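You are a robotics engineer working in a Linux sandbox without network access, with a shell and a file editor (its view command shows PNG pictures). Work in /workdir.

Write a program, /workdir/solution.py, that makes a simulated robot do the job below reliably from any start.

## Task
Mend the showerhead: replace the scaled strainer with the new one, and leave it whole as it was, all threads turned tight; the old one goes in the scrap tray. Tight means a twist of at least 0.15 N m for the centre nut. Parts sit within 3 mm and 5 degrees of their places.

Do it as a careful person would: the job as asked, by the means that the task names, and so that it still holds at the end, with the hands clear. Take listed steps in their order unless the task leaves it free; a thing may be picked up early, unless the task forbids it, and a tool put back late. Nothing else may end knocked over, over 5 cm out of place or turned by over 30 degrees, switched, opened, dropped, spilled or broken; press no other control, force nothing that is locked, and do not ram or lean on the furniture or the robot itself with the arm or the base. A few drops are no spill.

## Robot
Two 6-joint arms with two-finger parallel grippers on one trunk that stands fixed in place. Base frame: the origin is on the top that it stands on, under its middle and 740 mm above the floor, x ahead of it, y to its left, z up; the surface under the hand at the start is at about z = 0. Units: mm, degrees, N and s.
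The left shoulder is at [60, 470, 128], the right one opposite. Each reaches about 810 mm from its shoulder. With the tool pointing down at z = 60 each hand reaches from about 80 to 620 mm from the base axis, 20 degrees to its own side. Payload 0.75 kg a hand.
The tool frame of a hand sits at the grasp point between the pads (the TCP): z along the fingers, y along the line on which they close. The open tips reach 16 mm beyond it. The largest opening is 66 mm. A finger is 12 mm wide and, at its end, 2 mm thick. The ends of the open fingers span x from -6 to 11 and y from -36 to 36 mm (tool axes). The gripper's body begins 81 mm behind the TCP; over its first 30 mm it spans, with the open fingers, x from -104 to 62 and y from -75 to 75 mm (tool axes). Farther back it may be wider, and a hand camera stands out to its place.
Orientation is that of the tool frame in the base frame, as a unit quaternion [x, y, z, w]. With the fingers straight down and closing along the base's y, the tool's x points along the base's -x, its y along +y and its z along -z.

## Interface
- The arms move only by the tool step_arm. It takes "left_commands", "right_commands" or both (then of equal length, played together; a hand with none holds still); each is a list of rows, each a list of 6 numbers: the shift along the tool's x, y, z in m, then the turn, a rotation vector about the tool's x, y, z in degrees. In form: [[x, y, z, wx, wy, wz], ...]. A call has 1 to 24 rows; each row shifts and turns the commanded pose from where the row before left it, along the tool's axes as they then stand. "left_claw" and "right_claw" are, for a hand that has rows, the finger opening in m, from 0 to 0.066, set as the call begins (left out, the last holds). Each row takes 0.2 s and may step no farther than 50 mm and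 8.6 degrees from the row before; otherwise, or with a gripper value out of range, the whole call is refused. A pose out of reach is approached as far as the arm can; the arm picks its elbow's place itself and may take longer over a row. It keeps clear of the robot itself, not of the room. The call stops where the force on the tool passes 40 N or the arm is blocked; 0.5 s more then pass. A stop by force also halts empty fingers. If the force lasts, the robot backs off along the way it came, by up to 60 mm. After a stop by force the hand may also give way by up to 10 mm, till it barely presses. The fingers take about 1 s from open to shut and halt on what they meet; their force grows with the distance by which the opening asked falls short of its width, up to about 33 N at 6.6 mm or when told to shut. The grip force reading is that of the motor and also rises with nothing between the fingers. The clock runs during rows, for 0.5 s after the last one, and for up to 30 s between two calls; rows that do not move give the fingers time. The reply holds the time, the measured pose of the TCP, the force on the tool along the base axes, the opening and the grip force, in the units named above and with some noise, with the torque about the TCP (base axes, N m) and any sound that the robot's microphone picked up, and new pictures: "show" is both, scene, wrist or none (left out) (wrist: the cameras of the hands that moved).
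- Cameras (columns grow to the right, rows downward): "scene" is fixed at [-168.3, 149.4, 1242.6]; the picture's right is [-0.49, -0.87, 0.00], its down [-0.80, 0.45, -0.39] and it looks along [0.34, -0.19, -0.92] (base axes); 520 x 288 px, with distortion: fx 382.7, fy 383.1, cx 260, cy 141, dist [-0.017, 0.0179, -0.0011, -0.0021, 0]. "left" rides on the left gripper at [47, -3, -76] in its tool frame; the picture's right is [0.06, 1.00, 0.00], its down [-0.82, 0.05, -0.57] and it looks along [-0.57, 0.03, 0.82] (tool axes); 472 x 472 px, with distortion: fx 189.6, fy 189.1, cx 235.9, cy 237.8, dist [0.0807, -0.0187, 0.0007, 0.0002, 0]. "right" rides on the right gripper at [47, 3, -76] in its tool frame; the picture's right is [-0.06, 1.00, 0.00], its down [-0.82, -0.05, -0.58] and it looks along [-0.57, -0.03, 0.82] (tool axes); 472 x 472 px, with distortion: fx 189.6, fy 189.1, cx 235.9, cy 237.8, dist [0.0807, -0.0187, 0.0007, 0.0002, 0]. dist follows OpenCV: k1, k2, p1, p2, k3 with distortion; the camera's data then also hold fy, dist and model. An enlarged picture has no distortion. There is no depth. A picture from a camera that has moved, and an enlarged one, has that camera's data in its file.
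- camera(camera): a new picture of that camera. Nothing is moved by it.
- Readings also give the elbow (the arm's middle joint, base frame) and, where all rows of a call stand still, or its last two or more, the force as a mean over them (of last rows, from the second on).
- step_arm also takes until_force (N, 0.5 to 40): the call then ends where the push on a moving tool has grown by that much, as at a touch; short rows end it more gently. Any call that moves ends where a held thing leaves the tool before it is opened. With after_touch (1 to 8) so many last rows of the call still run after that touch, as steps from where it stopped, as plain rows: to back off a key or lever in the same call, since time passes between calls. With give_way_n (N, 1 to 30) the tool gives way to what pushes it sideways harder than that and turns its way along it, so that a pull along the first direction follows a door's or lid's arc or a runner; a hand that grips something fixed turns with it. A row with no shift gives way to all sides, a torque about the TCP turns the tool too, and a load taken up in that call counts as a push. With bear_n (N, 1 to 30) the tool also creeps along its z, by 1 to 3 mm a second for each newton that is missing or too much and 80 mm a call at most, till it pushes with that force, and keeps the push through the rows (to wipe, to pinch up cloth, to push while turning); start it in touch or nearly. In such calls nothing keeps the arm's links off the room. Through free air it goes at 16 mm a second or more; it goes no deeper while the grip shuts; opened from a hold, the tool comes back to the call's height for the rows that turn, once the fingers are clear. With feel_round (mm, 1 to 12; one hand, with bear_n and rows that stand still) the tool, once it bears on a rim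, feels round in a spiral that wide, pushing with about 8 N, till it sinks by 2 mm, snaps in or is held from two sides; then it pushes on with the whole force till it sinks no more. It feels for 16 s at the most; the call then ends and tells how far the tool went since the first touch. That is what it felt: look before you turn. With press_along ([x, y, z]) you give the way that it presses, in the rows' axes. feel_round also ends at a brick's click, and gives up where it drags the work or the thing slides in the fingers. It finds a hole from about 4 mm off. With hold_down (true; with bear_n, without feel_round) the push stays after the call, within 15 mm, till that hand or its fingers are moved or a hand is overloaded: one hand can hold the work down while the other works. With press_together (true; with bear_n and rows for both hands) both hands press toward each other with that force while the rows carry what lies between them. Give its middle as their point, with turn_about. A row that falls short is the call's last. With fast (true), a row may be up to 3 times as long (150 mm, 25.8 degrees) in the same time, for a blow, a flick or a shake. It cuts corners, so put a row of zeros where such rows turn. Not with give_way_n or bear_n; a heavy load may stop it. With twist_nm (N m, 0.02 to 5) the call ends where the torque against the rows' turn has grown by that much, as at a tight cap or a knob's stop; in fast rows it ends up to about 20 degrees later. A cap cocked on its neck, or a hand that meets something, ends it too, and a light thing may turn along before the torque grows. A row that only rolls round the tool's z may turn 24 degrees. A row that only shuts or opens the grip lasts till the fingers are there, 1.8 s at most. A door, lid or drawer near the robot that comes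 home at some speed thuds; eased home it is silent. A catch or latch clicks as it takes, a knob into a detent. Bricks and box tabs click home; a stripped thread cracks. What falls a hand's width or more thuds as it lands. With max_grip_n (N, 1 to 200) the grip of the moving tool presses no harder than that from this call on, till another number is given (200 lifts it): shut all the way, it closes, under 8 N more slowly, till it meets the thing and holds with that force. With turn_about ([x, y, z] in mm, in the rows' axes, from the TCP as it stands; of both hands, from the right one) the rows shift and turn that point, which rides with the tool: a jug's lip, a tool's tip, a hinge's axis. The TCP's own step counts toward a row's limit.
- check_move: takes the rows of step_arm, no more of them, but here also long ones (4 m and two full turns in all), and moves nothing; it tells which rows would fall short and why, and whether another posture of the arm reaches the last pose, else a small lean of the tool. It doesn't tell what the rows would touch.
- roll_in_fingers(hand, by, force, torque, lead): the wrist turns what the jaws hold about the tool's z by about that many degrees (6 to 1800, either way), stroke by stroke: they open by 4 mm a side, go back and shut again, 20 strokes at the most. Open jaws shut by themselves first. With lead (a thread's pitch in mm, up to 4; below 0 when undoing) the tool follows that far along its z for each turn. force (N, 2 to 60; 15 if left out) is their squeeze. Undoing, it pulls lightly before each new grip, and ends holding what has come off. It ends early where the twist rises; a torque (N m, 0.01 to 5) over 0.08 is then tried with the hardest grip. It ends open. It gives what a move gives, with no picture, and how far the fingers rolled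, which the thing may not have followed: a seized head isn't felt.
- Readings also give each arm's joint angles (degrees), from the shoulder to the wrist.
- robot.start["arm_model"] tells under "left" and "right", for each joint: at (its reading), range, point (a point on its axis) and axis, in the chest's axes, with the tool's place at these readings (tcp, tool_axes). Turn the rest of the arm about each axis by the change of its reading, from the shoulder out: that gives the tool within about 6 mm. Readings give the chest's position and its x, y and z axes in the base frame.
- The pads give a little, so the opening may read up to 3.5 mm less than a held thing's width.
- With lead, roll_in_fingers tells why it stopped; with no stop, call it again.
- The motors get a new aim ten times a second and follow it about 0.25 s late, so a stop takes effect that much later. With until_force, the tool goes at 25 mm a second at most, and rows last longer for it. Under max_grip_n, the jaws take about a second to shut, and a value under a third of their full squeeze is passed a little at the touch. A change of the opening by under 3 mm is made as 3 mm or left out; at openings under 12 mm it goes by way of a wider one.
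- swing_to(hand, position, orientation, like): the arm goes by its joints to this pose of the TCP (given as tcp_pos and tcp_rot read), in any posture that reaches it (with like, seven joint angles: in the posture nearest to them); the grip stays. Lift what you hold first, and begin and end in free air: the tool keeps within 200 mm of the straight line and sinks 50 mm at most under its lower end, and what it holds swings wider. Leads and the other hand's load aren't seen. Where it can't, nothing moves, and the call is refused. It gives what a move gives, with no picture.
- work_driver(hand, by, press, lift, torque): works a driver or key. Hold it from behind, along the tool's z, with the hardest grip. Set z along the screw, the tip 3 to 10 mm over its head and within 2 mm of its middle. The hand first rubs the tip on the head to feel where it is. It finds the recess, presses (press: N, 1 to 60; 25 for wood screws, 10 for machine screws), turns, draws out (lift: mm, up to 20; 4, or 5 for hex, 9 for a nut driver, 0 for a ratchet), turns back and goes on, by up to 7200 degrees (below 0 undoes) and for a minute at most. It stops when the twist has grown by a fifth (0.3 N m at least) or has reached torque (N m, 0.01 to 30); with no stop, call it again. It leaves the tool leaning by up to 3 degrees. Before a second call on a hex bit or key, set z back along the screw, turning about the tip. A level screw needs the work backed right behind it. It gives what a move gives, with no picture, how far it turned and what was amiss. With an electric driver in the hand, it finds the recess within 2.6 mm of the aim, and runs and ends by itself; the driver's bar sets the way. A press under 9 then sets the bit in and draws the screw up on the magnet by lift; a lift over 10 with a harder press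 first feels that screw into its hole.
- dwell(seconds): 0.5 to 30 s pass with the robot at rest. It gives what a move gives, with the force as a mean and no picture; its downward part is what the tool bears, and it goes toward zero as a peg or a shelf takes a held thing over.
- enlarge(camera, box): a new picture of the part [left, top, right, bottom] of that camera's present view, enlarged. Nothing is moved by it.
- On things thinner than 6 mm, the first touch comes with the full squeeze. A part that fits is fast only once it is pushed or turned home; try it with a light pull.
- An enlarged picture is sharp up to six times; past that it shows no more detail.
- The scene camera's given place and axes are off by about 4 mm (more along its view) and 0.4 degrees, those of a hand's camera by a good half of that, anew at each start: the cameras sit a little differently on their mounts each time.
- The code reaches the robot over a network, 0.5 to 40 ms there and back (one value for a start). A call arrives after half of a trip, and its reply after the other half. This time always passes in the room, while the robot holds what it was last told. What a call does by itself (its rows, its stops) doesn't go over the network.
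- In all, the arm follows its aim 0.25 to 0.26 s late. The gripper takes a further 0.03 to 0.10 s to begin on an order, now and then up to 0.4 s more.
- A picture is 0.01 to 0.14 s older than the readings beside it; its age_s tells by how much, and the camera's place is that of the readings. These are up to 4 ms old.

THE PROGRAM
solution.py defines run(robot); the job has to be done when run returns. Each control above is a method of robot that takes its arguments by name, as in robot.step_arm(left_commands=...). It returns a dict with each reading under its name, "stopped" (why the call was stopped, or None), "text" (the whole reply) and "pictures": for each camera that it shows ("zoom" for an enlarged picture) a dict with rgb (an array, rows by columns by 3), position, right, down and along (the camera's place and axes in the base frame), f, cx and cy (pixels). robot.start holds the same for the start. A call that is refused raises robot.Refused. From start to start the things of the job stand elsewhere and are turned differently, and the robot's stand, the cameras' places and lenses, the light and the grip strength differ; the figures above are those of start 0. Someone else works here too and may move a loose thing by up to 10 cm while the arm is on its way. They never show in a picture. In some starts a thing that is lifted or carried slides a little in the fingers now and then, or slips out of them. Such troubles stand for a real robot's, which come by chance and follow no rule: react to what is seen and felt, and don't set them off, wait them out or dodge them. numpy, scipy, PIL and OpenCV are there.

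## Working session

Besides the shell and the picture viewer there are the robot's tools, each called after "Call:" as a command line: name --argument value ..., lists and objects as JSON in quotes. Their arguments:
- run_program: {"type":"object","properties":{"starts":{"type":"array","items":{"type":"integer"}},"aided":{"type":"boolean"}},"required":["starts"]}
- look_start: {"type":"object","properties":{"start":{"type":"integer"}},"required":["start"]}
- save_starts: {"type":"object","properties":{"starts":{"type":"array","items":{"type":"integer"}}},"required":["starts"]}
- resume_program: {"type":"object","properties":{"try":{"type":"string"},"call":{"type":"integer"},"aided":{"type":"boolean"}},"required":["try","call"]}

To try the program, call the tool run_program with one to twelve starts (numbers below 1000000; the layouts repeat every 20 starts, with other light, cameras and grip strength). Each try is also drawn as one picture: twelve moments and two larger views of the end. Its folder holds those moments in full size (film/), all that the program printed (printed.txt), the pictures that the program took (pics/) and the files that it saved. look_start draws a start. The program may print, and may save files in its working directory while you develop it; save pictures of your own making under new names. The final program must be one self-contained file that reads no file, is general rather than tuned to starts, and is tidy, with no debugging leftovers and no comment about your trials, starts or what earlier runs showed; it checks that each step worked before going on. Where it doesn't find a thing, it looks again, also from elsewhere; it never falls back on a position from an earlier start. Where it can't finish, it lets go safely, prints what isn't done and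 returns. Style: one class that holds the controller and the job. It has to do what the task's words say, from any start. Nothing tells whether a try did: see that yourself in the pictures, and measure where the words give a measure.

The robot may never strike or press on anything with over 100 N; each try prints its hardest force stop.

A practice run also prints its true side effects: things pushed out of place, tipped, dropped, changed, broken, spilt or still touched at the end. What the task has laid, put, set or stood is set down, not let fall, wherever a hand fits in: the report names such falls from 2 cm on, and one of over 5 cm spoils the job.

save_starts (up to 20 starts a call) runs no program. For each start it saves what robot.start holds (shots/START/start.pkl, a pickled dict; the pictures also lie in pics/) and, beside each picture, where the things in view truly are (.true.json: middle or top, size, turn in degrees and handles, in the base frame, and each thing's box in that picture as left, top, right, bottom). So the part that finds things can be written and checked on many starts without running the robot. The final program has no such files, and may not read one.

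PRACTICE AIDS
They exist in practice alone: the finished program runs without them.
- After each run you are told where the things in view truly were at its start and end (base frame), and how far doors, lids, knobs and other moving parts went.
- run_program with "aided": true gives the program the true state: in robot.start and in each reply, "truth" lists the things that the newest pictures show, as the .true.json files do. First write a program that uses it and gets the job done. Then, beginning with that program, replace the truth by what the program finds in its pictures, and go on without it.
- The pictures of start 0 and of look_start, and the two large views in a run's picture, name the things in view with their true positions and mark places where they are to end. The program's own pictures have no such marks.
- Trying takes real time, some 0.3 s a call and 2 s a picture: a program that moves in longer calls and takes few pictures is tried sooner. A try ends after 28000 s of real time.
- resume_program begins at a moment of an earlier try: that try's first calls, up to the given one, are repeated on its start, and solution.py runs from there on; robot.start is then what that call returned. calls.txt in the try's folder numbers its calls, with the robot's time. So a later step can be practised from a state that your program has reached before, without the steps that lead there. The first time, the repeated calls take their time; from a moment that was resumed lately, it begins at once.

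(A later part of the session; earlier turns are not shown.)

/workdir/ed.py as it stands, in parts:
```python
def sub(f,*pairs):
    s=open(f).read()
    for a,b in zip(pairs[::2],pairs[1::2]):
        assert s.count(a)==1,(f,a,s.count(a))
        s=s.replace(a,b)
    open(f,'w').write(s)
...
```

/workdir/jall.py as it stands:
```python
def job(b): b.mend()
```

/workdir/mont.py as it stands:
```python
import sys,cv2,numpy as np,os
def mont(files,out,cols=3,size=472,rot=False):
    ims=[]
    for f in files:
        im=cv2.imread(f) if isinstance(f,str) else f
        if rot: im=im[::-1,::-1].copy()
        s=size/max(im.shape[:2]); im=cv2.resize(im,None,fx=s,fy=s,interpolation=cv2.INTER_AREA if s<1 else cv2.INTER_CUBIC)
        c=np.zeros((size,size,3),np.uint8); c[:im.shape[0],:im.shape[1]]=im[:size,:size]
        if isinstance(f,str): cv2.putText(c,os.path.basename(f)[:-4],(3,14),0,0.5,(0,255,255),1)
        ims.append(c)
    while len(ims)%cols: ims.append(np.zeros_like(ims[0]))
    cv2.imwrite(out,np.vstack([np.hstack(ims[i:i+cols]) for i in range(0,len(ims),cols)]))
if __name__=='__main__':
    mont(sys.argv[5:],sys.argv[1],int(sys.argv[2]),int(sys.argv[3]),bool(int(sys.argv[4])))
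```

```bash
cd /workdir && cat p_vision.py p_find.py
```

```text
    def sample(self, view, points, pitch):
        """The colours at a grid of points, and which of the points are in the picture."""
        pixels = self.project(view, points).astype(np.float32)
        spread = pitch * view.focal[0] / np.median(norm(points - view.position))
        rgb = cv2.GaussianBlur(view.rgb.astype(np.float32), (0, 0), max(0.7, 0.6 * spread))
        colours = cv2.remap(rgb, pixels[..., 0], pixels[..., 1], cv2.INTER_CUBIC, borderMode=cv2.BORDER_REPLICATE)
        inside = np.all((pixels > 1) & (pixels < np.array(rgb.shape[1::-1]) - 2), -1)
        return colours, inside & ((points - view.position) @ view.axes[:, 2] > 10)

    # ------------------------------------------------------------------ shapes in a picture

    def circle_votes(self, view, circles, centre, reach, pitch):
        """For each place round the centre, how well edges follow these level circles about it."""
        votes, count = 0, int(reach / pitch)
        for radius, height in circles:
            rim = int(radius / pitch) + 3
            colours, inside = self.sample(view, grid(centre + UP * height, count + rim, pitch), pitch)
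            dx, dy = np.gradient(cv2.GaussianBlur(colours, (0, 0), 0.7), axis=(0, 1))
            edges = ((dx + 1j * dy) ** 2).sum(2) / ((dx * dx + dy * dy).sum(2) + 25) * inside
            offsets = grid(np.zeros(3), rim, 1.0) @ [1, 1j, 0]
            band = np.exp(-((np.abs(offsets) - radius / pitch) / 1.2) ** 2)
            kernel = band / band.sum() * np.exp(-2j * np.angle(offsets))
            votes = votes + signal.fftconvolve(edges, kernel, "valid").real / len(circles)
        return grid(centre, count, pitch), votes

    def fit_circles(self, view, circles, guess, reach, depth=0.05):
        """The place of an upright thing with these round edges; depth is the doubt in its height."""
        pixel = norm(guess - view.position) / view.focal[0]
        places, votes = self.circle_votes(view, circles, guess, reach, max(pixel, reach / 60, 0.03 * min(circles)[0]))
        centre = places.reshape(-1, 3)[votes.argmax()]
        spokes = ring(1, 90)
        for width in (1.3, 0.8):
            steps = np.linspace(-1, 1, 33) * max(width * min(1, min(circles)[0] / 3), 2.5 * pixel)
            found = []
            for radius, height in circles:
                points = centre + UP * height + spokes[:, None] * (radius + steps)[:, None]
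                colours, inside = self.sample(view, points, pixel)
                slope = norm(ndimage.gaussian_filter1d(colours, 2, axis=1, order=1, mode="nearest"))
                peak = slope.argmax(1)
                sharp = inside.all(1) & (abs(peak - 16) < 12) & (slope.max(1) * pixel / (steps[1] - steps[0]) > 3)
                found += [(*points[i, peak[i]], radius, height) for i in np.nonzero(sharp)[0]]
            if len(found) < 20:
                return None
            found = np.array(found)
            rays = found[:, :3] - view.position

            def misses(place):
                points = view.position + rays * ((place[2] + found[:, 4] - view.position[2]) / rays[:, 2])[:, None]
                return norm((points - place)[:, :2]) - found[:, 3]

            def cost(place):
                miss = misses(place) / max(0.15, 0.5 * pixel)
                return np.r_[np.sign(miss) * np.sqrt(np.log1p(miss ** 2)), (place[2] - guess[2]) / depth]

            centre = least_squares(cost, centre).x
        share = np.sum(abs(misses(centre)) < max(0.35, pixel)) / (len(spokes) * len(circles))
        return SimpleNamespace(place=centre, axes=np.eye(3), share=share)

    def fit_dome(self, view, rough):
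        """Refine the place of the centre nut, height and all, by the sharp edge of its dome."""
        ray, options = rough + DOME[1] * UP - view.position, []
        for rise in range(-7, 8):
            places, votes = self.circle_votes(view, [DOME], rough + ray * rise / ray[2], 1.2,
                                              max(0.12, norm(ray) / view.focal[0]))
            options.append([votes.max(), *places.reshape(-1, 3)[votes.argmax()]])
        options = np.array(options)
        return np.average(options[:, 1:], axis=0, weights=np.exp(40 * options[:, 0]))

    @staticmethod
    def dark_spots(rgb, size):
        """The middles of the round dark spots of about this size, in pixels."""
        grey = np.log(rgb @ np.float32([0, 0.35, 0.65]) + 10)
        blob = cv2.GaussianBlur(grey, (0, 0), 2 * size) - cv2.GaussianBlur(grey, (0, 0), size)
        peaks = (blob == ndimage.maximum_filter(blob, int(3 * size) | 1)) & (blob > 0.05)
        y, x = np.array(np.nonzero(peaks[2:-2, 2:-2])) + 2
        xx = blob[y, x + 1] + blob[y, x - 1] - 2 * blob[y, x]
        yy = blob[y + 1, x] + blob[y - 1, x] - 2 * blob[y, x]
        xy = (blob[y + 1, x + 1] + blob[y - 1, x - 1] - blob[y + 1, x - 1] - blob[y - 1, x + 1]) / 4
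        dx, dy = (blob[y, x + 1] - blob[y, x - 1]) / 2, (blob[y + 1, x] - blob[y - 1, x]) / 2
        det = np.maximum(xx * yy - xy * xy, 1e-12)
        spots = np.c_[x - (yy * dx - xy * dy) / det, y - (xx * dy - xy * dx) / det]
        return spots[det > 0.17 * (xx + yy) ** 2]

    def fit_holes(self, view, part, guess, reach):
        """The pose of a drilled disc that lies about level, within reach of the guess."""
        scale = view.focal[0] / norm(guess - view.position)
        spots = self.dark_spots(view.rgb, max(0.9, part.hole * scale))
        if len(spots) < 10:
            return None
        flat = (self.on_plane(view, spots, guess[2] + part.holes[0, 2]) - guess)[:, :2]
        edges, options = np.arange(-reach, reach + 0.1, 0.5), []
        for zoom in (0.94, 0.97, 1.0, 1.03, 1.06):
            for yaw in range(-part.period // 2, part.period // 2, 2):
                model = zoom * (part.holes @ turn(UP * yaw).T)[:, :2]
                shifts = (flat[:, None] - model).reshape(-1, 2)
                shifts = shifts[np.abs(shifts).max(1) < reach]
                votes = cv2.GaussianBlur(np.histogram2d(*shifts.T, bins=[edges, edges])[0], (0, 0), 1.6,
                                         borderType=cv2.BORDER_CONSTANT)
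                shift = edges[list(np.unravel_index(votes.argmax(), votes.shape))] + 0.25
                options.append((votes.max(), model + shift, np.r_[shift, 0, 0, 0, yaw]))
        _, model, pose = max(options, key=lambda option: option[0])

        def drawn(pose):
            return self.project(view, guess + pose[:3] + part.holes @ turn(pose[3:]).T)

        misses, partners = cKDTree(flat).query(model)
        matched = misses < 2
        for limit in (1.5, 0.8, 0.5):
            if matched.sum() < 8:
                return None
            pose = least_squares(lambda p: (drawn(p) - spots[partners])[matched].ravel(), pose,
                                 loss="cauchy", f_scale=0.5, max_nfev=40).x
            misses, partners = cKDTree(spots).query(drawn(pose))
            matched = misses < limit * scale
        if matched.sum() < max(9, 0.3 * len(part.holes)) or np.median(misses[matched]) > 0.22 * scale:
            return None
        return SimpleNamespace(place=guess + pose[:3], axes=turn(pose[3:]), share=matched.mean())

    def recognise(self, view, part, guess, reach, depth=0.05):
        """The pose of this part if the view shows it near the guess, else None."""
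        if part.holes is not None:
            seen = self.fit_holes(view, part, guess, reach)
            if seen is None or abs(seen.place[2] - guess[2]) > 4 + 3 * depth:
                return None
            periods = round(wrap(heading(part.axes) - heading(seen.axes)) / part.period)
            seen.axes = seen.axes @ turn(UP * periods * part.period)
        else:
            seen = self.fit_circles(view, part.circles, guess, reach, depth)
            if seen is None or seen.share < 0.4:
                return None
            if part is self.nut:
                seen.place = self.fit_dome(view, seen.place)
        radius, weights, least = part.tint
        colours, _ = self.sample(view, seen.place + UP * part.circles[0][1] + ring(radius, 24)[None], 0.5)
        return seen if np.percentile(np.log(np.maximum(colours, 0) + 10) @ weights, 65) > least else None

    def brass_in(self, view, reach):
        """The most brassy point at the height of the stud's top, within reach of its place, or None."""
        places = grid(level(self.head, STUD_TOP), int(reach / 0.4), 0.4)
        colours, inside = self.sample(view, places, 0.4)
        yellow = colours[..., :2].min(2)
        brass = cv2.GaussianBlur((yellow - colours[..., 2]) * inside * (yellow > 1.45 * colours[..., 2]), (0, 0), 3)
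        self.debug("brass", float(brass.max()))
        return places.reshape(-1, 3)[brass.argmax()] if brass.max() > 22 else None

    def bare_board(self, view, places, pitch):
        """Which of these places show the plain blue of the work board."""
        colours, inside = self.sample(view, places, pitch)
        logs = np.log(np.maximum(colours, 0) + 10)
        blue, green, light = logs @ [-1, 0, 1], logs @ [-0.5, 1, -0.5], logs.mean(2)
        bluish = inside & (blue > 0.11) & (abs(green - 0.04) < 0.09) & (light > 3.6) & (light < 5.2)
        if bluish.sum() < 100:
            return bluish
        return bluish & (abs(blue - np.median(blue[bluish])) < 0.1) & (abs(light - np.median(light[bluish])) < 0.5)

    def tray_in(self, view):
        """The red tray, as far as the view shows it, or None."""
        places = grid(level(view.position, TRAY_RIM), 200, 2.0)
        colours, inside = self.sample(view, places, 2.0)
        logs = np.log(np.maximum(colours, 0) + 10)
        red = inside & (logs @ [1, -1, 0] > 0.4) & (logs @ [1, -3, 2] > 0)
        patches, count = ndimage.label(ndimage.binary_closing(red, iterations=2))
        if not count:
            return None
        points = places[patches == np.bincount(patches[patches > 0]).argmax()]
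        box = cv2.minAreaRect(np.float32(points[:, :2]))
        short, long = sorted(box[1])
        if short < 30 or long > 150:
            return None
        corners = cv2.boxPoints(box)
        return SimpleNamespace(place=level(box[0], TRAY_FLOOR), whole=short > 82 and long > 102,
                               walls=np.linspace(corners, np.roll(corners, 1, 0), 14).reshape(-1, 2))

    # ------------------------------------------------------------------ finding things

    def viewpoints(self, first):
        """Pictures from one high viewpoint after another, by this hand and then by the other."""
        for arm in (first, self.left if first is self.right else self.right):
            if arm is not first and first.part:
                return
            for x, y, yaw, lean in ((250, 130, 0, 0), (340, 200, 0, 12), (200, 280, -60, 0), (300, 40, -70, 10)):
                self.travel(arm, np.array([x, y * arm.side, 290.0]), pointing_down(yaw * arm.side, lean),
                            claw=None if arm.part else 66)
                yield arm, self.picture(arm)

    def pick_out(self, arm, view, part, centre, reach, depth):
        """Enlarge the likeliest places for a part in a wide view, till one of them shows it."""
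        pitch = np.clip(reach / 200, 1.0, 2.0)
        places, votes = self.circle_votes(view, part.circles[:1], centre, reach, max(pitch, part.radius / 16))
        peaks = (votes == ndimage.maximum_filter(votes, 15)) & (votes > 0.15)
        for other in self.parts:
            if other is not part and other.place is not None and not other.fitted:
                peaks &= apart(places, other.place) > other.radius / 2
        for place in places[peaks][np.argsort(-votes[peaks])][:5]:
            seen = self.recognise(self.look(arm, place, part.radius + 20), part, place, 14, depth)
            if seen and tilt(seen.axes) < 25:
                return seen
        return None

    def sight(self, arm, part, guess, depth=0.05):
        """Look for a part where it should be, and then all round that place."""
        seen = self.recognise(self.look(arm, guess + 8 * UP, part.radius + 14), part, guess, 12, depth)
        return seen or self.pick_out(arm, self.look(arm, guess, 170), part, guess, 130, depth)

    def search(self, first, part, z, depth):
        """Look all over the work place for a part."""
        for arm, view in self.viewpoints(first):
            seen = self.pick_out(arm, view, part, np.array([300, view.position[1], z]), 330, depth)
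            if seen:
                return seen
        raise RuntimeError(f"the {part.name} is not to be seen")

    def calibrate(self, arm):
        """Find the errors of the joint readings and the camera mount, and the spray plate's place and yaw."""
        views, guess = [], level(self.head, self.plate.seat)
        spread = np.array([0.4, 0.3, 0.3, 2, 2, 2, 3, 3, 4, 0.3, 0.3, 0.3, 40, 40, 0.3, 100])
        unknown = np.zeros(16)

        def misfit(x):
            errors = []
            for joints, place, axes in views:
                tcp, tool, _ = self.forward(arm, joints + np.radians(x[:6]))
                lens = tool @ turn(x[9:12]) @ arm.lens.axes
                face, noise = lens @ axes, norm(place) / 600
                errors.append((tcp + tool @ (arm.lens.position + x[6:9]) + lens @ place - guess - x[12:15]) / noise)
                errors.append(np.r_[np.degrees(face[:2, 2]), wrap(heading(face) - x[15], 60)] * 3 / noise)
            return np.r_[np.ravel(errors), x / spread]

        for distance, lean, swing, roll in ((190, 30, -40, 0), (190, 30, 40, 0), (150, 35, 0, 80), (150, 35, 0, -80),
                                            (110, 45, 0, 0), (110, 10, 0, 0), (60, 0, 0, 120), (60, 0, 0, 0),
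                                            (60, 0, 0, -120)):
            plate = guess + unknown[12:15]
            axes = pointing_down(self.bearing(arm, plate) + swing, lean) @ turn(-UP * roll)
            position = plate - axes[:, 2] * distance
            if not self.reaches(arm, position, axes):
                continue
            self.travel(arm, position, axes, claw=66)
            seen = self.sight(arm, self.plate, plate, depth=8)
            if seen is None:
                continue
            if len(views) > 2 and apart(seen.place, plate) > 10:
                raise RuntimeError("the showerhead has moved")
            lens = self.in_room(arm, arm.lens)
            views.append((self.joints(arm), lens.axes.T @ (seen.place - lens.position), lens.axes.T @ seen.axes))
            unknown[15] = wrap(heading(seen.axes), 60)
            unknown = least_squares(misfit, unknown).x
            arm.offsets, arm.mount = np.radians(unknown[:6]), unknown[6:12]
        self.debug("cal", arm.name, len(views), unknown, misfit(unknown)[:-16].reshape(-1, 6))
        if len(views) < 3 or np.abs(misfit(unknown)).max() > 8:
            raise RuntimeError(f"the views of the {arm.name} camera don't agree")
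        return level(guess + unknown[12:15], 0), unknown[15]

    def survey(self):
        """Find the showerhead, make both arms agree on where it is, and choose the nearer as the main one."""
        for arm in (self.left, self.right):
            arm.offsets, arm.mount = np.zeros(6), np.zeros(6)
        self.head = level(self.search(self.right, self.plate, self.plate.seat, 8).place, 0)
        arms = sorted((self.left, self.right), key=lambda arm: arm.side * self.head[1])
        places, yaws = zip(*[self.calibrate(arm) for arm in arms])
        levers = [place - arm.points[0] for arm, place in zip(arms, places)]

        def swung(angles):
            return [arm.points[0] + turn(UP * angle) @ lever for arm, angle, lever in zip(arms, angles, levers)]

        def misfit(angles):
            return np.r_[np.subtract(*swung(angles))[:2] / 2, wrap(np.diff(yaws + angles), 60) / 0.3, angles / 2]

        angles = least_squares(misfit, np.zeros(2)).x
        self.debug("align", angles, misfit(angles), swung(angles))
        if np.abs(misfit(angles)).max() > 6:
            raise RuntimeError("the two hands don't agree on the showerhead's place")
        for arm, angle in zip(arms, angles):
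            arm.offsets[0] += np.radians(angle) * arm.axes[0, 2]
        nearer = norm(levers).argmin()
        self.main, self.helper, self.head = arms[nearer], arms[1 - nearer], swung(angles)[nearer]

    def see_head(self):
        """Refine the place of the stud from where the main hand is. False if it isn't there."""
        view, seen = self.look(self.main, level(self.head, 100), 56), None
        brass = None if self.nut.fitted else self.brass_in(view, 10)
        if brass is not None:
            seen = self.fit_circles(view, [(2, 0)], brass, 1.2)
        if self.plate.fitted and (seen is None or seen.share < 0.45):
            seen = self.recognise(view, self.plate, level(self.head, self.plate.seat), 10)
        self.debug("head", seen)
        if seen is None or seen.share < 0.3:
            return False
        self.head = level(seen.place, 0)
        return True

    def head_guesses(self):
        """Where the showerhead was, and then where one wide view after another shows its rim."""
        yield self.head
        for _, view in self.viewpoints(self.main):
            places, votes = self.circle_votes(view, [(50, 0)], np.array([290, 0, BOWL_RIM]), 240, 2.0)
            yield level(places.reshape(-1, 3)[votes.argmax()], 0)

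    def visit_head(self, swing=0.0):
        """Bring the empty main hand over the showerhead, wherever that stands now."""
        arm = self.main
        for guess in self.head_guesses():
            axes = pointing_down(self.bearing(arm, guess) + swing)
            position = self.overhead(arm, guess, axes)
            if self.reaches(arm, position, axes):
                self.head = guess
                self.travel(arm, position, axes, claw=55)
                if self.see_head():
                    return
        raise RuntimeError("the showerhead is not to be found within reach")

    def on_stud(self, part):
        """Look from over the showerhead whether a part sits on the stud, and note how."""
        guess = level(self.head, part.seat + 3 * (part is self.nut))
        seen = self.recognise(self.look(self.main, guess + 8 * UP, part.radius + 8), part, guess, 6, 3)
        self.debug("on_stud", part.name, self.head, seen)
        part.fitted = seen is not None and apart(seen.place, self.head) < 3 and tilt(seen.axes) < 5
        part.place = level((self.head + seen.place) / 2, seen.place[2]) if part.fitted else None
        if part.fitted:
            part.axes = turn(UP * heading(seen.axes))
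        return part.fitted

    def find_tray(self):
        """Find the scrap tray; gives the arm that looks at it."""
        for arm, view in self.viewpoints(self.right):
            tray = self.tray_in(view)
            if tray is None:
                continue
            axes = pointing_down(self.bearing(arm, tray.place), 12)
            position = tray.place - 190 * axes[:, 2] - 30 * axes[:, 0]
            if self.reaches(arm, position, axes):
                self.travel(arm, position, axes)
                tray = self.tray_in(self.picture(arm))
            if tray and tray.whole:
                self.tray = tray
                return arm
        raise RuntimeError("the scrap tray is not to be seen")

    def board_maps(self, arm):
        """Map the bare part of the board anew, from one viewpoint more each time."""
        bare = np.zeros_like(self.bare)
        for _, view in self.viewpoints(arm):
            bare |= self.bare_board(view, self.board, 4.0)
            self.bare = ndimage.median_filter(bare, 3)
            yield self.bare

    def free_spot(self, part, arms):
        """Find and reserve a bare spot on the board where each of these hands can set and take the part."""
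        wish = self.head + [-110, 200 * self.main.side * (len(arms) == 1), 0] if part.spot is None else part.spot
        taken = [(thing[:3], thing[2]) for thing in self.obstacles(part)]
        taken += [(other.spot, other.radius) for other in self.parts if other is not part and other.spot is not None]
        for bare in [self.bare] if arms[0].part else self.board_maps(arms[0]):
            room = 4.0 * ndimage.distance_transform_edt(bare)
            if np.any(room > 20):
                self.far_edge = max(self.far_edge, (self.board[..., 0] + room)[room > 20].max())
            for centre, radius in taken:
                room = np.minimum(room, apart(self.board, centre) - radius - 6)
            spare = (room - max(part.radius, 24) - 4)[::2, ::2]
            spots, spare = self.board[::2, ::2][spare > 0], spare[spare > 0]
            for spot in spots[np.argsort(apart(spots, wish) + 3 * np.minimum(spare, 30))]:
                if all(220 < apart(spot, arm.points[0]) < 545 and
                       self.stance(arm, part, spot, self.grasp(part), 10) is not None for arm in arms):
                    part.spot = spot
                    self.debug("spot", part.name, spot - self.head)
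                    return spot
        raise RuntimeError(f"there is no room for the {part.name} on the board")
```

```bash
cd /workdir && cat p_hand.py p_job.py
```

```text
    # ------------------------------------------------------------------ handling parts

    def obstacles(self, part):
        """All that is in the way of a hand with this part, as x, y, radius and top of upright cylinders."""
        things = [(*self.head[:2], 62, 28), (*self.head[:2], 53, BOWL_RIM + 1), (*self.head[:2], 14, 122),
                  (-20, 0, 50, 1000)]
        things += [(*other.place[:2], other.radius, other.place[2] + 17) for other in self.parts
                   if other is not part and other.place is not None and not other.fitted]
        if self.tray:
            things += [(x, y, 3, TRAY_RIM) for x, y in self.tray.walls]
        return np.array(things)

    def clearance(self, points, part):
        """How near these points come to an obstacle, or to the leaflet that leans behind the board."""
        things = self.obstacles(part)
        gaps = np.maximum(norm(points[:, None, :2] - things[:, :2]) - things[:, 2], points[:, 2:] - things[:, 3])
        return min(gaps.min(), (self.far_edge + 15 + 0.45 * points[:, 2] - points[:, 0]).min())

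    @staticmethod
    def grasp(part, lean=0.0):
        """The hold that a hand with this lean gets on a part."""
        axes = pointing_down(0, lean).T
        return SimpleNamespace(axes=axes, offset=[part.bias, 0, PAD] - axes @ UP * (part.pads + lean / 20))

    def stance(self, arm, part, place, hold, margin=3):
        """The roomiest tool axes with which this hold has the part upright at a place, or None."""
        options = []
        for swing in range(-150, 151, 15):
            axes = turn(UP * (self.bearing(arm, place) + swing - heading(hold.axes.T))) @ hold.axes.T
            room = self.clearance(place + (GRIPPER - hold.offset) @ axes.T, part)
            if room > margin:
                options.append((abs(swing) / 20 - min(room, 20), axes))
        for _, axes in sorted(options, key=lambda option: option[0]):
            position = place - axes @ hold.offset
            if self.reaches(arm, position + 45 * UP, axes) and self.reaches(arm, self.overhead(arm, position, axes), axes):
                return axes
        return None

    def choose_grasp(self, part, places, arms, leans=(0, 12, 24, 36)):
        """The hand and hold with the least lean that serve at all these places, or None."""
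        for margin in (10, 3):
            for lean in leans:
                for arm in arms:
                    hold = self.grasp(part, lean)
                    if all(self.stance(arm, part, place, hold, margin) is not None for place in places):
                        return arm, hold
        return None

    def held_at(self, arm):
        tcp, tool = self.pose(arm)
        return tcp + tool @ arm.hold.offset

    def holding(self, arm):
        return arm.part is not None and -9 < self.gap(arm) - arm.part.width < 4

    def grip(self, arm, part, force=None):
        """Shut the fingers on a part that is between them."""
        self.relax(arm)
        self.jaws(arm, 0, max_grip_n=force or part.force)
        if self.state[arm.name + "_finger_force"] < 6:
            self.call("dwell", seconds=1.0)
        if abs(self.gap(arm) - part.width) > 3:
            raise RuntimeError(f"the fingers missed the {part.name}")
        self.relax(arm)
        tcp, tool = self.pose(arm)
        arm.part = part
        arm.hold = SimpleNamespace(axes=tool.T @ part.axes, offset=tool.T @ (part.place - tcp) * [1, 0, 1])

    def release(self, arm):
        """Open the fingers and note where the part was left."""
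        part = arm.part
        self.relax(arm)
        part.place, part.axes = self.held_at(arm), turn(UP * heading(self.pose(arm)[1] @ arm.hold.axes))
        arm.part = None
        self.jaws(arm, part.opening)

    def see_hold(self, arm):
        """See how the part sits in the fingers now. False if it is too far askew to tell."""
        part, (tcp, tool) = arm.part, self.pose(arm)
        if not self.holding(arm):
            raise RuntimeError(f"the {part.name} has slipped out of the fingers")
        guess, part.axes = self.held_at(arm), tool @ arm.hold.axes
        view = self.look(arm, guess + 8 * UP, part.radius + 8)
        seen = self.recognise(view, part, guess, 8, 3) or self.recognise(view, part, guess - 6 * UP, 8, 3)
        self.debug("hold", part.name, arm.hold.offset, seen and (tool.T @ (seen.place - tcp), turn_of(seen.axes), seen.share))
        if seen:
            arm.hold.offset = tool.T @ (seen.place - tcp)
            if part.holes is not None:
                arm.hold.axes = tool.T @ seen.axes
        return seen is not None

    def check_hold(self, arm):
        if not self.see_hold(arm):
            raise RuntimeError(f"the {arm.part.name} sits askew in the fingers")

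    def note_place(self, part, seen):
        """Note where a loose part lies: on the table, on the board or in the tray."""
        in_tray = self.tray is not None and apart(seen.place, self.tray.place) < 50
        ground = TRAY_FLOOR if in_tray else BOARD if seen.place[2] > 0.35 * BOARD else 0.0
        part.place, part.axes = level(seen.place, ground), turn(UP * heading(seen.axes))

    def locate(self, part):
        """Look for a part whose place isn't known: on the stud first, then all round."""
        if part.place is None:
            self.visit_head()
            if not self.on_stud(part):
                self.note_place(part, self.search(self.main, part, BOARD, 5))

    def confirm(self, arm, part):
        """Look at a loose part from where the hand is; it must be about where it was."""
        before, part.place = part.place, None
        seen = self.sight(arm, part, before, depth=4)
        self.debug("confirm", part.name, before, seen)
        if seen:
            self.note_place(part, seen)
        if seen is None or apart(part.place, before) > 15:
            raise RuntimeError(f"the {part.name} is not where it was")

    def take(self, arm, part, hold):
        """Pick up a loose part."""
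        axes = self.stance(arm, part, part.place, hold)
        for above in (45, 20):
            self.travel(arm, part.place + above * UP - axes @ hold.offset, axes, claw=part.opening)
            self.confirm(arm, part)
        self.reach_for(arm, part, axes, hold)
        self.move(arm, self.pose(arm)[0] + 12 * UP, step=4.0)
        self.check_hold(arm)

    def lower(self, arm, place, axes):
        """Lower the held part gently till it rests. False if that is short of the place."""
        height = self.held_at(arm)[2] - place[2]
        while height > 8:
            self.move(arm, place + max(4.0, height - 14) * UP - axes @ arm.hold.offset, axes, step=3.0)
            before, height = height, self.held_at(arm)[2] - place[2]
            if height > before - 4:
                break
        for _ in range(2):
            if height > -0.5:
                self.sink(arm, min(height + 1.5, 7.0))
                height = self.held_at(arm)[2] - place[2]
        self.debug("lowered", arm.part.name, self.held_at(arm) - place)
        return height < 3 or self.see_hold(arm) and self.held_at(arm)[2] < place[2] + 3

    def set_down(self, arm, place):
        """Set the held part down on the board or in the tray; one that sits askew is left where it rests."""
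        part = arm.part
        for above in (32, 16):
            axes = self.stance(arm, part, place, arm.hold, margin=0)
            if axes is None:
                self.bare &= apart(self.board, place) > 10
                raise RuntimeError(f"there is no way to set the {part.name} down")
            self.travel(arm, place + above * UP - axes @ arm.hold.offset, axes)
            upright = self.see_hold(arm)
        if not self.lower(arm, place, axes) and upright:
            self.bare &= apart(self.board, place) > part.radius
            raise RuntimeError(f"something lies under the {part.name}")
        self.release(arm)
        part.spot = None
        self.move(arm, self.pose(arm)[0] + 35 * UP, axes, step=5.0)
        self.confirm(arm, part)

    def lift_off(self, part):
        """Take the uppermost part off the stud."""
        arm = self.main
        self.visit_head()
        if not self.on_stud(part):
            raise RuntimeError(f"the {part.name} is not on the stud")
        if part.holes is not None and part.yaw is None:
            part.yaw = heading(part.axes)
        part.place[2] = part.seat
        axes = pointing_down(self.bearing(arm, self.head))
        self.reach_for(arm, part, axes, self.grasp(part))
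        self.draw_up(axes)

    def draw_up(self, axes):
        """Draw the held part up the stud and clear of it."""
        arm = self.main
        self.move(arm, level(self.head, STUD_TOP + 8) - axes @ arm.hold.offset, axes, step=2.5)
        self.check_hold(arm)
        if arm.part is self.nut and not self.see_head():
            raise RuntimeError("the showerhead came up with the centre nut")
        arm.part.fitted = False

    def slip_on(self, yaw, seat):
        """Slip the held part over the stud and down to this height, with the tool at about this yaw."""
        arm = self.main
        self.travel(arm, level(self.head + 85 * self.inward(arm, self.head), TRAVEL),
                    pointing_down(self.bearing(arm, self.head)))
        if self.brass_in(self.look(arm, level(self.head, STUD_TOP), 25), 4) is None:
            raise RuntimeError("the stud is not where it was")
        for offset in [np.zeros(3)] * 3 + list(ring(0.8, 4)) + list(ring(1.6, 6)):
            for _ in range(2):
                axes = turn(UP * (yaw - heading(arm.hold.axes.T))) @ arm.hold.axes.T
                if apart(self.held_at(arm), self.head) > 5:
                    self.travel(arm, level(self.head, STUD_TOP + 12) - axes @ arm.hold.offset, axes)
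                    self.check_hold(arm)
            if tilt(axes) > 8:
                raise RuntimeError(f"the {arm.part.name} has tipped in the fingers")
            mouth = level(self.head, STUD_TOP) + offset
            self.settle(arm, mouth + 3 * UP, axes, arm.hold.offset, across=0.55, height=2.0)
            for _ in range(2):
                if self.held_at(arm)[2] > STUD_TOP - 2.8:
                    self.sink(arm, self.held_at(arm)[2] - STUD_TOP + 4.5)
                    self.debug("slip", arm.part.name, self.held_at(arm) - mouth)
            self.check_hold(arm)
            if self.held_at(arm)[2] < STUD_TOP - 2.5 and apart(self.held_at(arm), self.head) < 2.5:
                arm.part.fitted, arm.part.place = True, level(self.head, seat)
                if not self.lower(arm, level(mouth, seat), axes):
                    raise RuntimeError(f"the {arm.part.name} does not go all the way down")
                return
        raise RuntimeError(f"the {arm.part.name} does not go on the stud")

    def let_go(self):
        """Leave whatever a hand holds in a safe place."""
        for arm in (self.left, self.right):
            part = arm.part
            if part is None:
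                if self.gap(arm) < 41:
                    self.jaws(arm, 55)
            elif not self.holding(arm):
                arm.part = part.place = None
                part.fitted = False
                self.jaws(arm, part.opening)
            elif part.fitted:
                self.lower(arm, part.place, self.pose(arm)[1])
                self.release(arm)
            else:
                self.set_down(arm, self.free_spot(part, [arm]))
            self.rise(arm)

    def reach_for(self, arm, part, axes, hold):
        """Bring the open fingers down round a part, and grip it."""
        if abs(self.gap(arm) - part.opening) > 3:
            self.jaws(arm, part.opening)
        self.settle(arm, part.place + 16 * UP, axes, hold.offset, across=2.0, height=3.0)
        self.settle(arm, part.place, axes, hold.offset, across=0.9)
        self.grip(arm, part)

    # ------------------------------------------------------------------ the centre nut

    def torque(self):
        """The twist that the main hand gives, clockwise from above."""
        return self.state[self.main.name + "_ft_torque"][2]

    def grip_nut(self, swing, force):
        """Grip the nut on its thread, with the wrist so far anticlockwise of its middle."""
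        arm, nut = self.main, self.nut
        if apart(self.pose(arm)[0], self.head) > 25:
            self.visit_head(swing)
        roll = swing - wrap(heading(self.pose(arm)[1]) - self.bearing(arm, self.head))
        self.twist(arm, roll, pace=23.0, claw=nut.opening)
        if not self.see_head():
            self.visit_head(swing)
        if not self.on_stud(nut):
            raise RuntimeError("the centre nut is not on the stud")
        self.nut_height = np.clip(self.nut_height, nut.place[2] - 1, nut.place[2] + 1)
        nut.place[2] = self.nut_height
        self.settle(arm, nut.place, pointing_down(self.bearing(arm, self.head) + swing), self.grasp(nut).offset, 0.9)
        self.grip(arm, nut, force)

    def unscrew(self):
        """Undo the nut stroke by stroke till a light pull lifts it, and take it off."""
        arm, pull = self.main, 4.0
        for _ in range(24):
            self.grip_nut(-STROKE / 2, 14 if self.nut.seat + 0.5 < self.nut_height < THREAD_START - 0.7 else 30)
            if not (self.twist(arm, 20, pace=4.0) and self.twist(arm, STROKE - 20, rise=2.0)):
                raise RuntimeError(self.state["stopped"])
            self.debug("unscrewed", self.nut_height, self.held_at(arm) - self.head, self.gap(arm))
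            if self.nut_height > THREAD_START - 0.7:
                if self.held_at(arm)[2] < THREAD_START + 2:
                    self.sink(arm, -pull)
                self.debug("pull", self.held_at(arm) - self.head)
                if self.held_at(arm)[2] > THREAD_START + 2:
                    self.draw_up(pointing_down(heading(self.pose(arm)[1])))
                    return
                pull = min(pull + 0.5, 6.0)
            self.nut_height = min(self.nut_height + LEAD * STROKE / 360, THREAD_START)
            self.release(arm)
        raise RuntimeError("the centre nut does not come off")

    def screw(self, pace):
        """One clockwise stroke with a light push. False if it ended on a rising twist."""
        arm = self.main
        self.sink(arm, 1.0)
        roll = self.joints(arm)[5]
        free = self.twist(arm, -STROKE, pace=pace, twist_nm=0.15)
        self.nut_height = max(self.nut_height - LEAD * abs(self.joints(arm)[5] - roll) / (2 * np.pi), self.nut.seat)
        if free:
            self.idle_torques.append(self.torque())
        self.debug("screwed", free, self.nut_height, self.held_at(arm) - self.head, self.gap(arm), self.torque())
        self.release(arm)
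        return free

    def tighten(self):
        """Turn the gripped nut on in small steps. True once the measured twist is enough."""
        arm, idle = self.main, max(np.median(self.idle_torques or [0.0]), 0.0)
        for _ in range(40):
            self.twist(arm, -1.2)
            self.debug("tight", self.torque(), idle, np.degrees(arm.aim - self.joints(arm))[5], self.gap(arm))
            if self.torque() > idle + TIGHT:
                return self.holding(arm)
        return False

    def refit_nut(self):
        """Set the nut on the stud, run it down with a light grip, and tighten it on its seat."""
        arm, nut, binds = self.main, self.nut, 0
        self.locate(nut)
        if not nut.fitted:
            self.fetch(nut)
            self.slip_on(self.bearing(arm, self.head) + STROKE / 2, THREAD_START)
            self.nut_height = THREAD_START
            self.screw(12.0)
        for _ in range(20):
            self.grip_nut(STROKE / 2, 12)
            if self.screw(20.0 if self.nut_height > nut.seat + 1.2 else 5.0):
                continue
            if self.nut_height > nut.seat + 1.2:
                binds += 1
                if binds > 2:
                    break
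                continue
            self.grip_nut(0, 33)
            tight = self.tighten()
            self.release(arm)
            if tight:
                return
        self.unscrew()
        raise RuntimeError("the centre nut does not run down its thread")

    # ------------------------------------------------------------------ the job

    def take_stock(self):
        """Make sure of the tray, the new strainer and room for the parts before anything is taken apart."""
        self.find_tray()
        self.free_spot(self.new, [self.left])
        self.new.spot = None
        self.note_place(self.new, self.search(self.left, self.new, BOARD, 5))
        self.bring_near(self.new)
        if self.main is self.left:
            self.free_spot(self.old, [self.main, self.helper])
        for part in (self.plate, self.spreader):
            self.free_spot(part, [self.main])

    def bring_near(self, part):
        """See to it that a loose part lies where the main hand can take it upright."""
        if self.stance(self.main, part, part.place, self.grasp(part), margin=6) is not None:
            return
        choice = self.choose_grasp(part, [part.place], [self.main, self.helper])
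        if choice is None:
            part.place = None
            raise RuntimeError(f"the {part.name} is out of reach")
        arm, hold = choice
        spot = self.free_spot(part, [arm] if arm is self.main else [arm, self.main])
        self.take(arm, part, hold)
        self.set_down(arm, spot)

    def fetch(self, part):
        """Take a fresh look at the stud, and pick up the part that is to go on it."""
        self.bring_near(part)
        self.visit_head()
        self.take(self.main, part, self.grasp(part))

    def remove(self, part):
        """Take a part off the showerhead and lay it on the board."""
        if not part.fitted:
            self.locate(part)
        if part.fitted:
            spot = self.free_spot(part, [self.main])
            if part is self.nut:
                self.unscrew()
            else:
                self.lift_off(part)
            self.set_down(self.main, spot)

    def scrap(self):
        """Take the old strainer out and lay it in the tray, by way of the board if that is too far."""
        old = self.old
        if not old.fitted:
            self.locate(old)
        self.find_tray()
        if old.fitted:
            direct = self.stance(self.main, old, self.tray.place, self.grasp(old)) is not None
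            spot = self.tray.place if direct else self.free_spot(old, [self.main, self.helper])
            self.lift_off(old)
            self.set_down(self.main, spot)
        if apart(old.place, self.tray.place) > 40:
            choice = self.choose_grasp(old, [old.place, self.tray.place], [self.right, self.left])
            if choice is None:
                raise RuntimeError("the scrap tray is out of reach")
            self.take(choice[0], old, choice[1])
            self.set_down(choice[0], self.tray.place)

    def refit(self, part):
        """Put a part on the stud, turned as it was, and see that it sits."""
        arm = self.main
        self.locate(part)
        if not part.fitted:
            self.fetch(part)
            yaw = self.bearing(arm, self.head)
            if part.yaw is not None:
                swing = wrap(part.yaw + heading(arm.hold.axes.T) - yaw)
                yaw += swing if abs(swing) < 160 else wrap(swing, part.period)
            self.slip_on(yaw, part.seat)
            self.release(arm)
            self.move(arm, self.overhead(arm, self.head, self.pose(arm)[1]), step=5.0)
        self.visit_head()
        if not self.on_stud(part) or part.place[2] > part.seat + 3:
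            raise RuntimeError(f"the {part.name} is not in its seat")

    def check_tray(self):
        """See that the old strainer still lies in the tray, and put it there if not."""
        arm = self.find_tray()
        seen, self.old.place = self.sight(arm, self.old, self.tray.place, depth=4), None
        if seen:
            self.note_place(self.old, seen)
        if seen is None or apart(self.old.place, self.tray.place) > 40:
            self.scrap()

    def attempt(self, step, *arguments):
        """Do a step; after a mishap, let go safely and take it up again."""
        for _ in range(6):
            try:
                self.let_go()
                step(*arguments)
                return True
            except RuntimeError as mishap:
                print(f"Trouble: {mishap}.")
        return False

    def steps(self):
        return [("find the showerhead", self.survey),
                ("find the tray and the new strainer", self.take_stock),
                ("undo the centre nut", self.remove, self.nut),
                ("take off the spray plate", self.remove, self.plate),
                ("take out the water spreader", self.remove, self.spreader),
                ("lay the scaled strainer in the tray", self.scrap),
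                ("fit the new strainer", self.refit, self.new),
                ("refit the water spreader", self.refit, self.spreader),
                ("refit the spray plate", self.refit, self.plate),
                ("screw the centre nut on tight", self.refit_nut),
                ("check the scrap tray", self.check_tray)]

    def mend(self):
        steps = self.steps()
        while steps and self.attempt(*steps[0][1:]):
            steps.pop(0)
        for arm in (self.left, self.right):
            self.attempt(self.withdraw, arm)
        print("Not done: " + "; ".join(step[0] for step in steps) + "." if steps else "The showerhead is mended.")
```

```bash
cd /workdir && cat ed.py show.py tru.py off.py jdrop.py; ls runs | tail -20; df -h . | tail -1; du -sh runs
```

```text
def sub(f,*pairs):
    s=open(f).read()
    for a,b in zip(pairs[::2],pairs[1::2]):
        assert s.count(a)==1,(f,a,s.count(a))
        s=s.replace(a,b)
    open(f,'w').write(s)
import re
def put(f,*texts):
    """replace methods by name (or append)"""
    s=open(f).read()
    for t in texts:
        t=t.strip('\n')+'\n'; name=re.search(r'def (\w+)\(',t).group(1)
        m=re.search(r'(    @staticmethod\n)?    def %s\(.*?\n(?=\n    [@d#]|\n*\Z)'%name,s,re.S)
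        s=s[:m.start()]+t+s[m.end():] if m else s.rstrip('\n')+'\n\n'+t+'\n'
    open(f,'w').write(s)
import sys,pickle,glob,cv2
from mont import mont
d=sorted(glob.glob('runs/*'+sys.argv[1]))[-1]; L=pickle.load(open(d+'/log.pkl','rb')); cols=int(sys.argv[2]); size=int(sys.argv[3]); sel=sys.argv[4:]
ims=[]
for i,e in enumerate(L):
    if sel and not any((int(x.split(':')[0])<=i<=int(x.split(':')[-1])) for x in sel): continue
    for k,p in (e[2].get('pictures') or {}).items():
        im=p['rgb']
        if im.ndim==1: im=cv2.imdecode(im,1)
        im=im[::-1,::-1,::-1].copy() if im.shape[0]==im.shape[1] else im[:,:,::-1].copy()
        cv2.putText(im,str(i),(3,26),0,1,(0,255,255),2); ims.append(im)
print(d,len(ims)); mont(ims,'pics/m.png',cols,size)
from off import *
import sys
# tru.py run name [from to]: true track of a thing
L=load(sys.argv[1]); last={}
lo,hi=(int(sys.argv[3]),int(sys.argv[4])) if len(sys.argv)>3 else (0,9999)
for i,(n,k,r,_) in enumerate(L):
    for t in r.get('truth') or []:
        if 'centre' in t and any(x in t['name'] for x in sys.argv[2].split(',')):
            c=np.r_[t['centre'],t['yaw']/3,t['tilt']/2]
            if lo<=i<=hi and (t['name'] not in last or norm(c-last[t["name"]])>float(sys.argv[5] if len(sys.argv)>5 else 1.2)): print(i,r.get('time'),t['name'],t['centre'],t['yaw'],t['tilt'],t['foot_top_z']); last[t['name']]=c
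import pickle,glob,cv2,numpy as np
exec(''.join(open(f).read() for f in open('parts.txt').read().split()))
np.set_printoptions(suppress=True,precision=2,linewidth=200)
from mont import mont
_c={}
ShowerheadMender.debug=lambda s,*a:None
def load(run):
    if run not in _c: _c.clear(); _c[run]=pickle.load(open(sorted(glob.glob('runs/'+run+('' if 'start' in run else '*')))[-1]+'/log.pkl','rb'))
    return _c[run]
def at(run,i):
    L=load(run); b=ShowerheadMender.__new__(ShowerheadMender); b.__dict__.update(pickle.loads(L[i][3]))
    b.board=grid(np.array([300,0,BOARD]),100,4.0); b.bare=np.unpackbits(b.bare)[:201*201].reshape(201,201)>0 if hasattr(b,'bare') else np.zeros((201,201),bool)
    for p,z in zip(b.parts,PARTS.values()): vars(p).update(z)
    for a in (b.left,b.right): a.lens.rgb=np.zeros((472,472,3),np.uint8)
    b.state=[e[2] for e in L[:i+1] if 'left_tcp_pos' in e[2]][-1]; v=None;a=None
    for c,p in L[i][2]['pictures'].items():
        v=b.make_view({**p,'rgb':cv2.imdecode(p['rgb'],1)}); c=L[i][1].get('camera',c)
        if c!='scene': a=getattr(b,c); v=b.in_room(a,b.in_tool(a,v))
    return b,a,v
def top(b,v,c,half,res,circles=()):
    g=np.arange(-half,half+1e-6,res); X,Y=np.meshgrid(g,g)
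    u=b.project(v,np.stack([c[0]-Y,c[1]-X,np.full_like(X,c[2])],-1)).astype(np.float32)
    im=cv2.remap(v.rgb,u[...,0],u[...,1],cv2.INTER_CUBIC)[:,:,::-1].copy()
    for r in circles:
        for p in ring(r,36): cv2.circle(im,(int(round((p[0]+half)/res)),int(round((p[1]+half)/res))),1,(0,0,255),-1)
    return im
def truth(b,name):
    for _,_,r,_ in b.log[::-1]:
        for t in r.get('truth') or []:
            if t['name']==name and 'centre' in t: return t
def job(b):
    rng=np.random.default_rng(int(abs(b.state['left_tcp_pos'][0]*1000+b.state['right_tcp_pos'][1]*77)))
    b.attempt(b.survey); b.find_tray(); b.free_spot(b.new,[b.left]); b.new.spot=None
    b.note_place(b.new,b.search(b.left,b.new,BOARD,5))
    a=b.main; first=rng.choice([0,0,1,1,2,2,3])
    for k,part in enumerate(b.parts[:4]):
        if k<first: b.attempt(b.remove,part); continue
        spot=b.free_spot(part,[a])
        b.unscrew() if k==0 else b.lift_off(part)
        u=rng.random(); d=0 if u<.4 else rng.uniform(3,part.radius+62) if u<.9 else 130
        if rng.random()<.6 or d: b.rise(a)
        if d: b.move(a,level(b.head+d*(spot-b.head)/apart(spot,b.head),TRAVEL))
        at=b.held_at(a)-b.head
        b.jaws(a,55); b.call('dwell',seconds=2); b.let_go(); i=len(b.log)-1
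        n=0
        for _,v in b.viewpoints(a):
            n+=1
            if n==2: break
        b.call('camera',camera='scene')
        t=truth(b,part.name); c=np.array(t['centre'])
        print(i,part.name,'from',at.round(),'to',(c-b.head).round(),'tilt',t['tilt'],t['foot_top_z'],file=REAL)
        if t['tilt']>3 or (c[2]>30 and apart(c,b.head)>12):
            for swing,lean in ((-70,0),(0,0),(70,0)):
                axes=pointing_down(b.bearing(a,c)+swing,lean); p=level(c+50*axes[:,0],max(TRAVEL+20,c[2]+90))
                if b.reaches(a,p,axes): b.travel(a,p,axes,claw=66); b.look(a,c,part.radius+30)
        if apart(c,b.head)<55 and c[2]>50: break
023_start13
023_start15
023_start16
023_start2
023_start3
023_start5
023_start6
023_start8
024_start0
024_start1
024_start10
024_start14
024_start17
024_start18
024_start19
024_start2
024_start3
024_start5
024_start6
024_start9
/dev/vda        252G  3.8G   78G   5% /
2.4G	runs
```

```bash
cd /workdir && python3 - <<'E'
from ed import *
sub('p_find.py',"""(votes > 0.15)
""","""(votes > 0.15)
        peaks &= places[..., 0] < (self.far_edge or np.inf)
""")
E
python3 mk.py jall.py; grep -n "does not get to" -B3 runs/023*/printed.txt | head -30; for r in runs/023*; do grep -B4 '^!!.*settle' $r/out.txt; done
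```

```text
runs/023_start8/printed.txt:1:89 remove unscrew grip_nut settle : the left hand does not get to [360.  11. 104.]
   86 on_stud centre nut [360.    11.13   0.  ] <[360.32  11.03 104.55]  0.92>
   87 settle 0 [-1.12 -0.12  3.78] [-0.44  0.06 -0.05]
   88 settle 1 [ 0.05 -0.32  1.34] [-0.15 -0.02  0.06]
   89 settle 2 [0.39 0.17 6.09] [-0.61 -0.33  0.03]
!! 89 remove unscrew grip_nut settle
```

```bash
cd /workdir && python3 show.py 024_start3 4 380 207:260
```

```text
runs/024_start3 16
```

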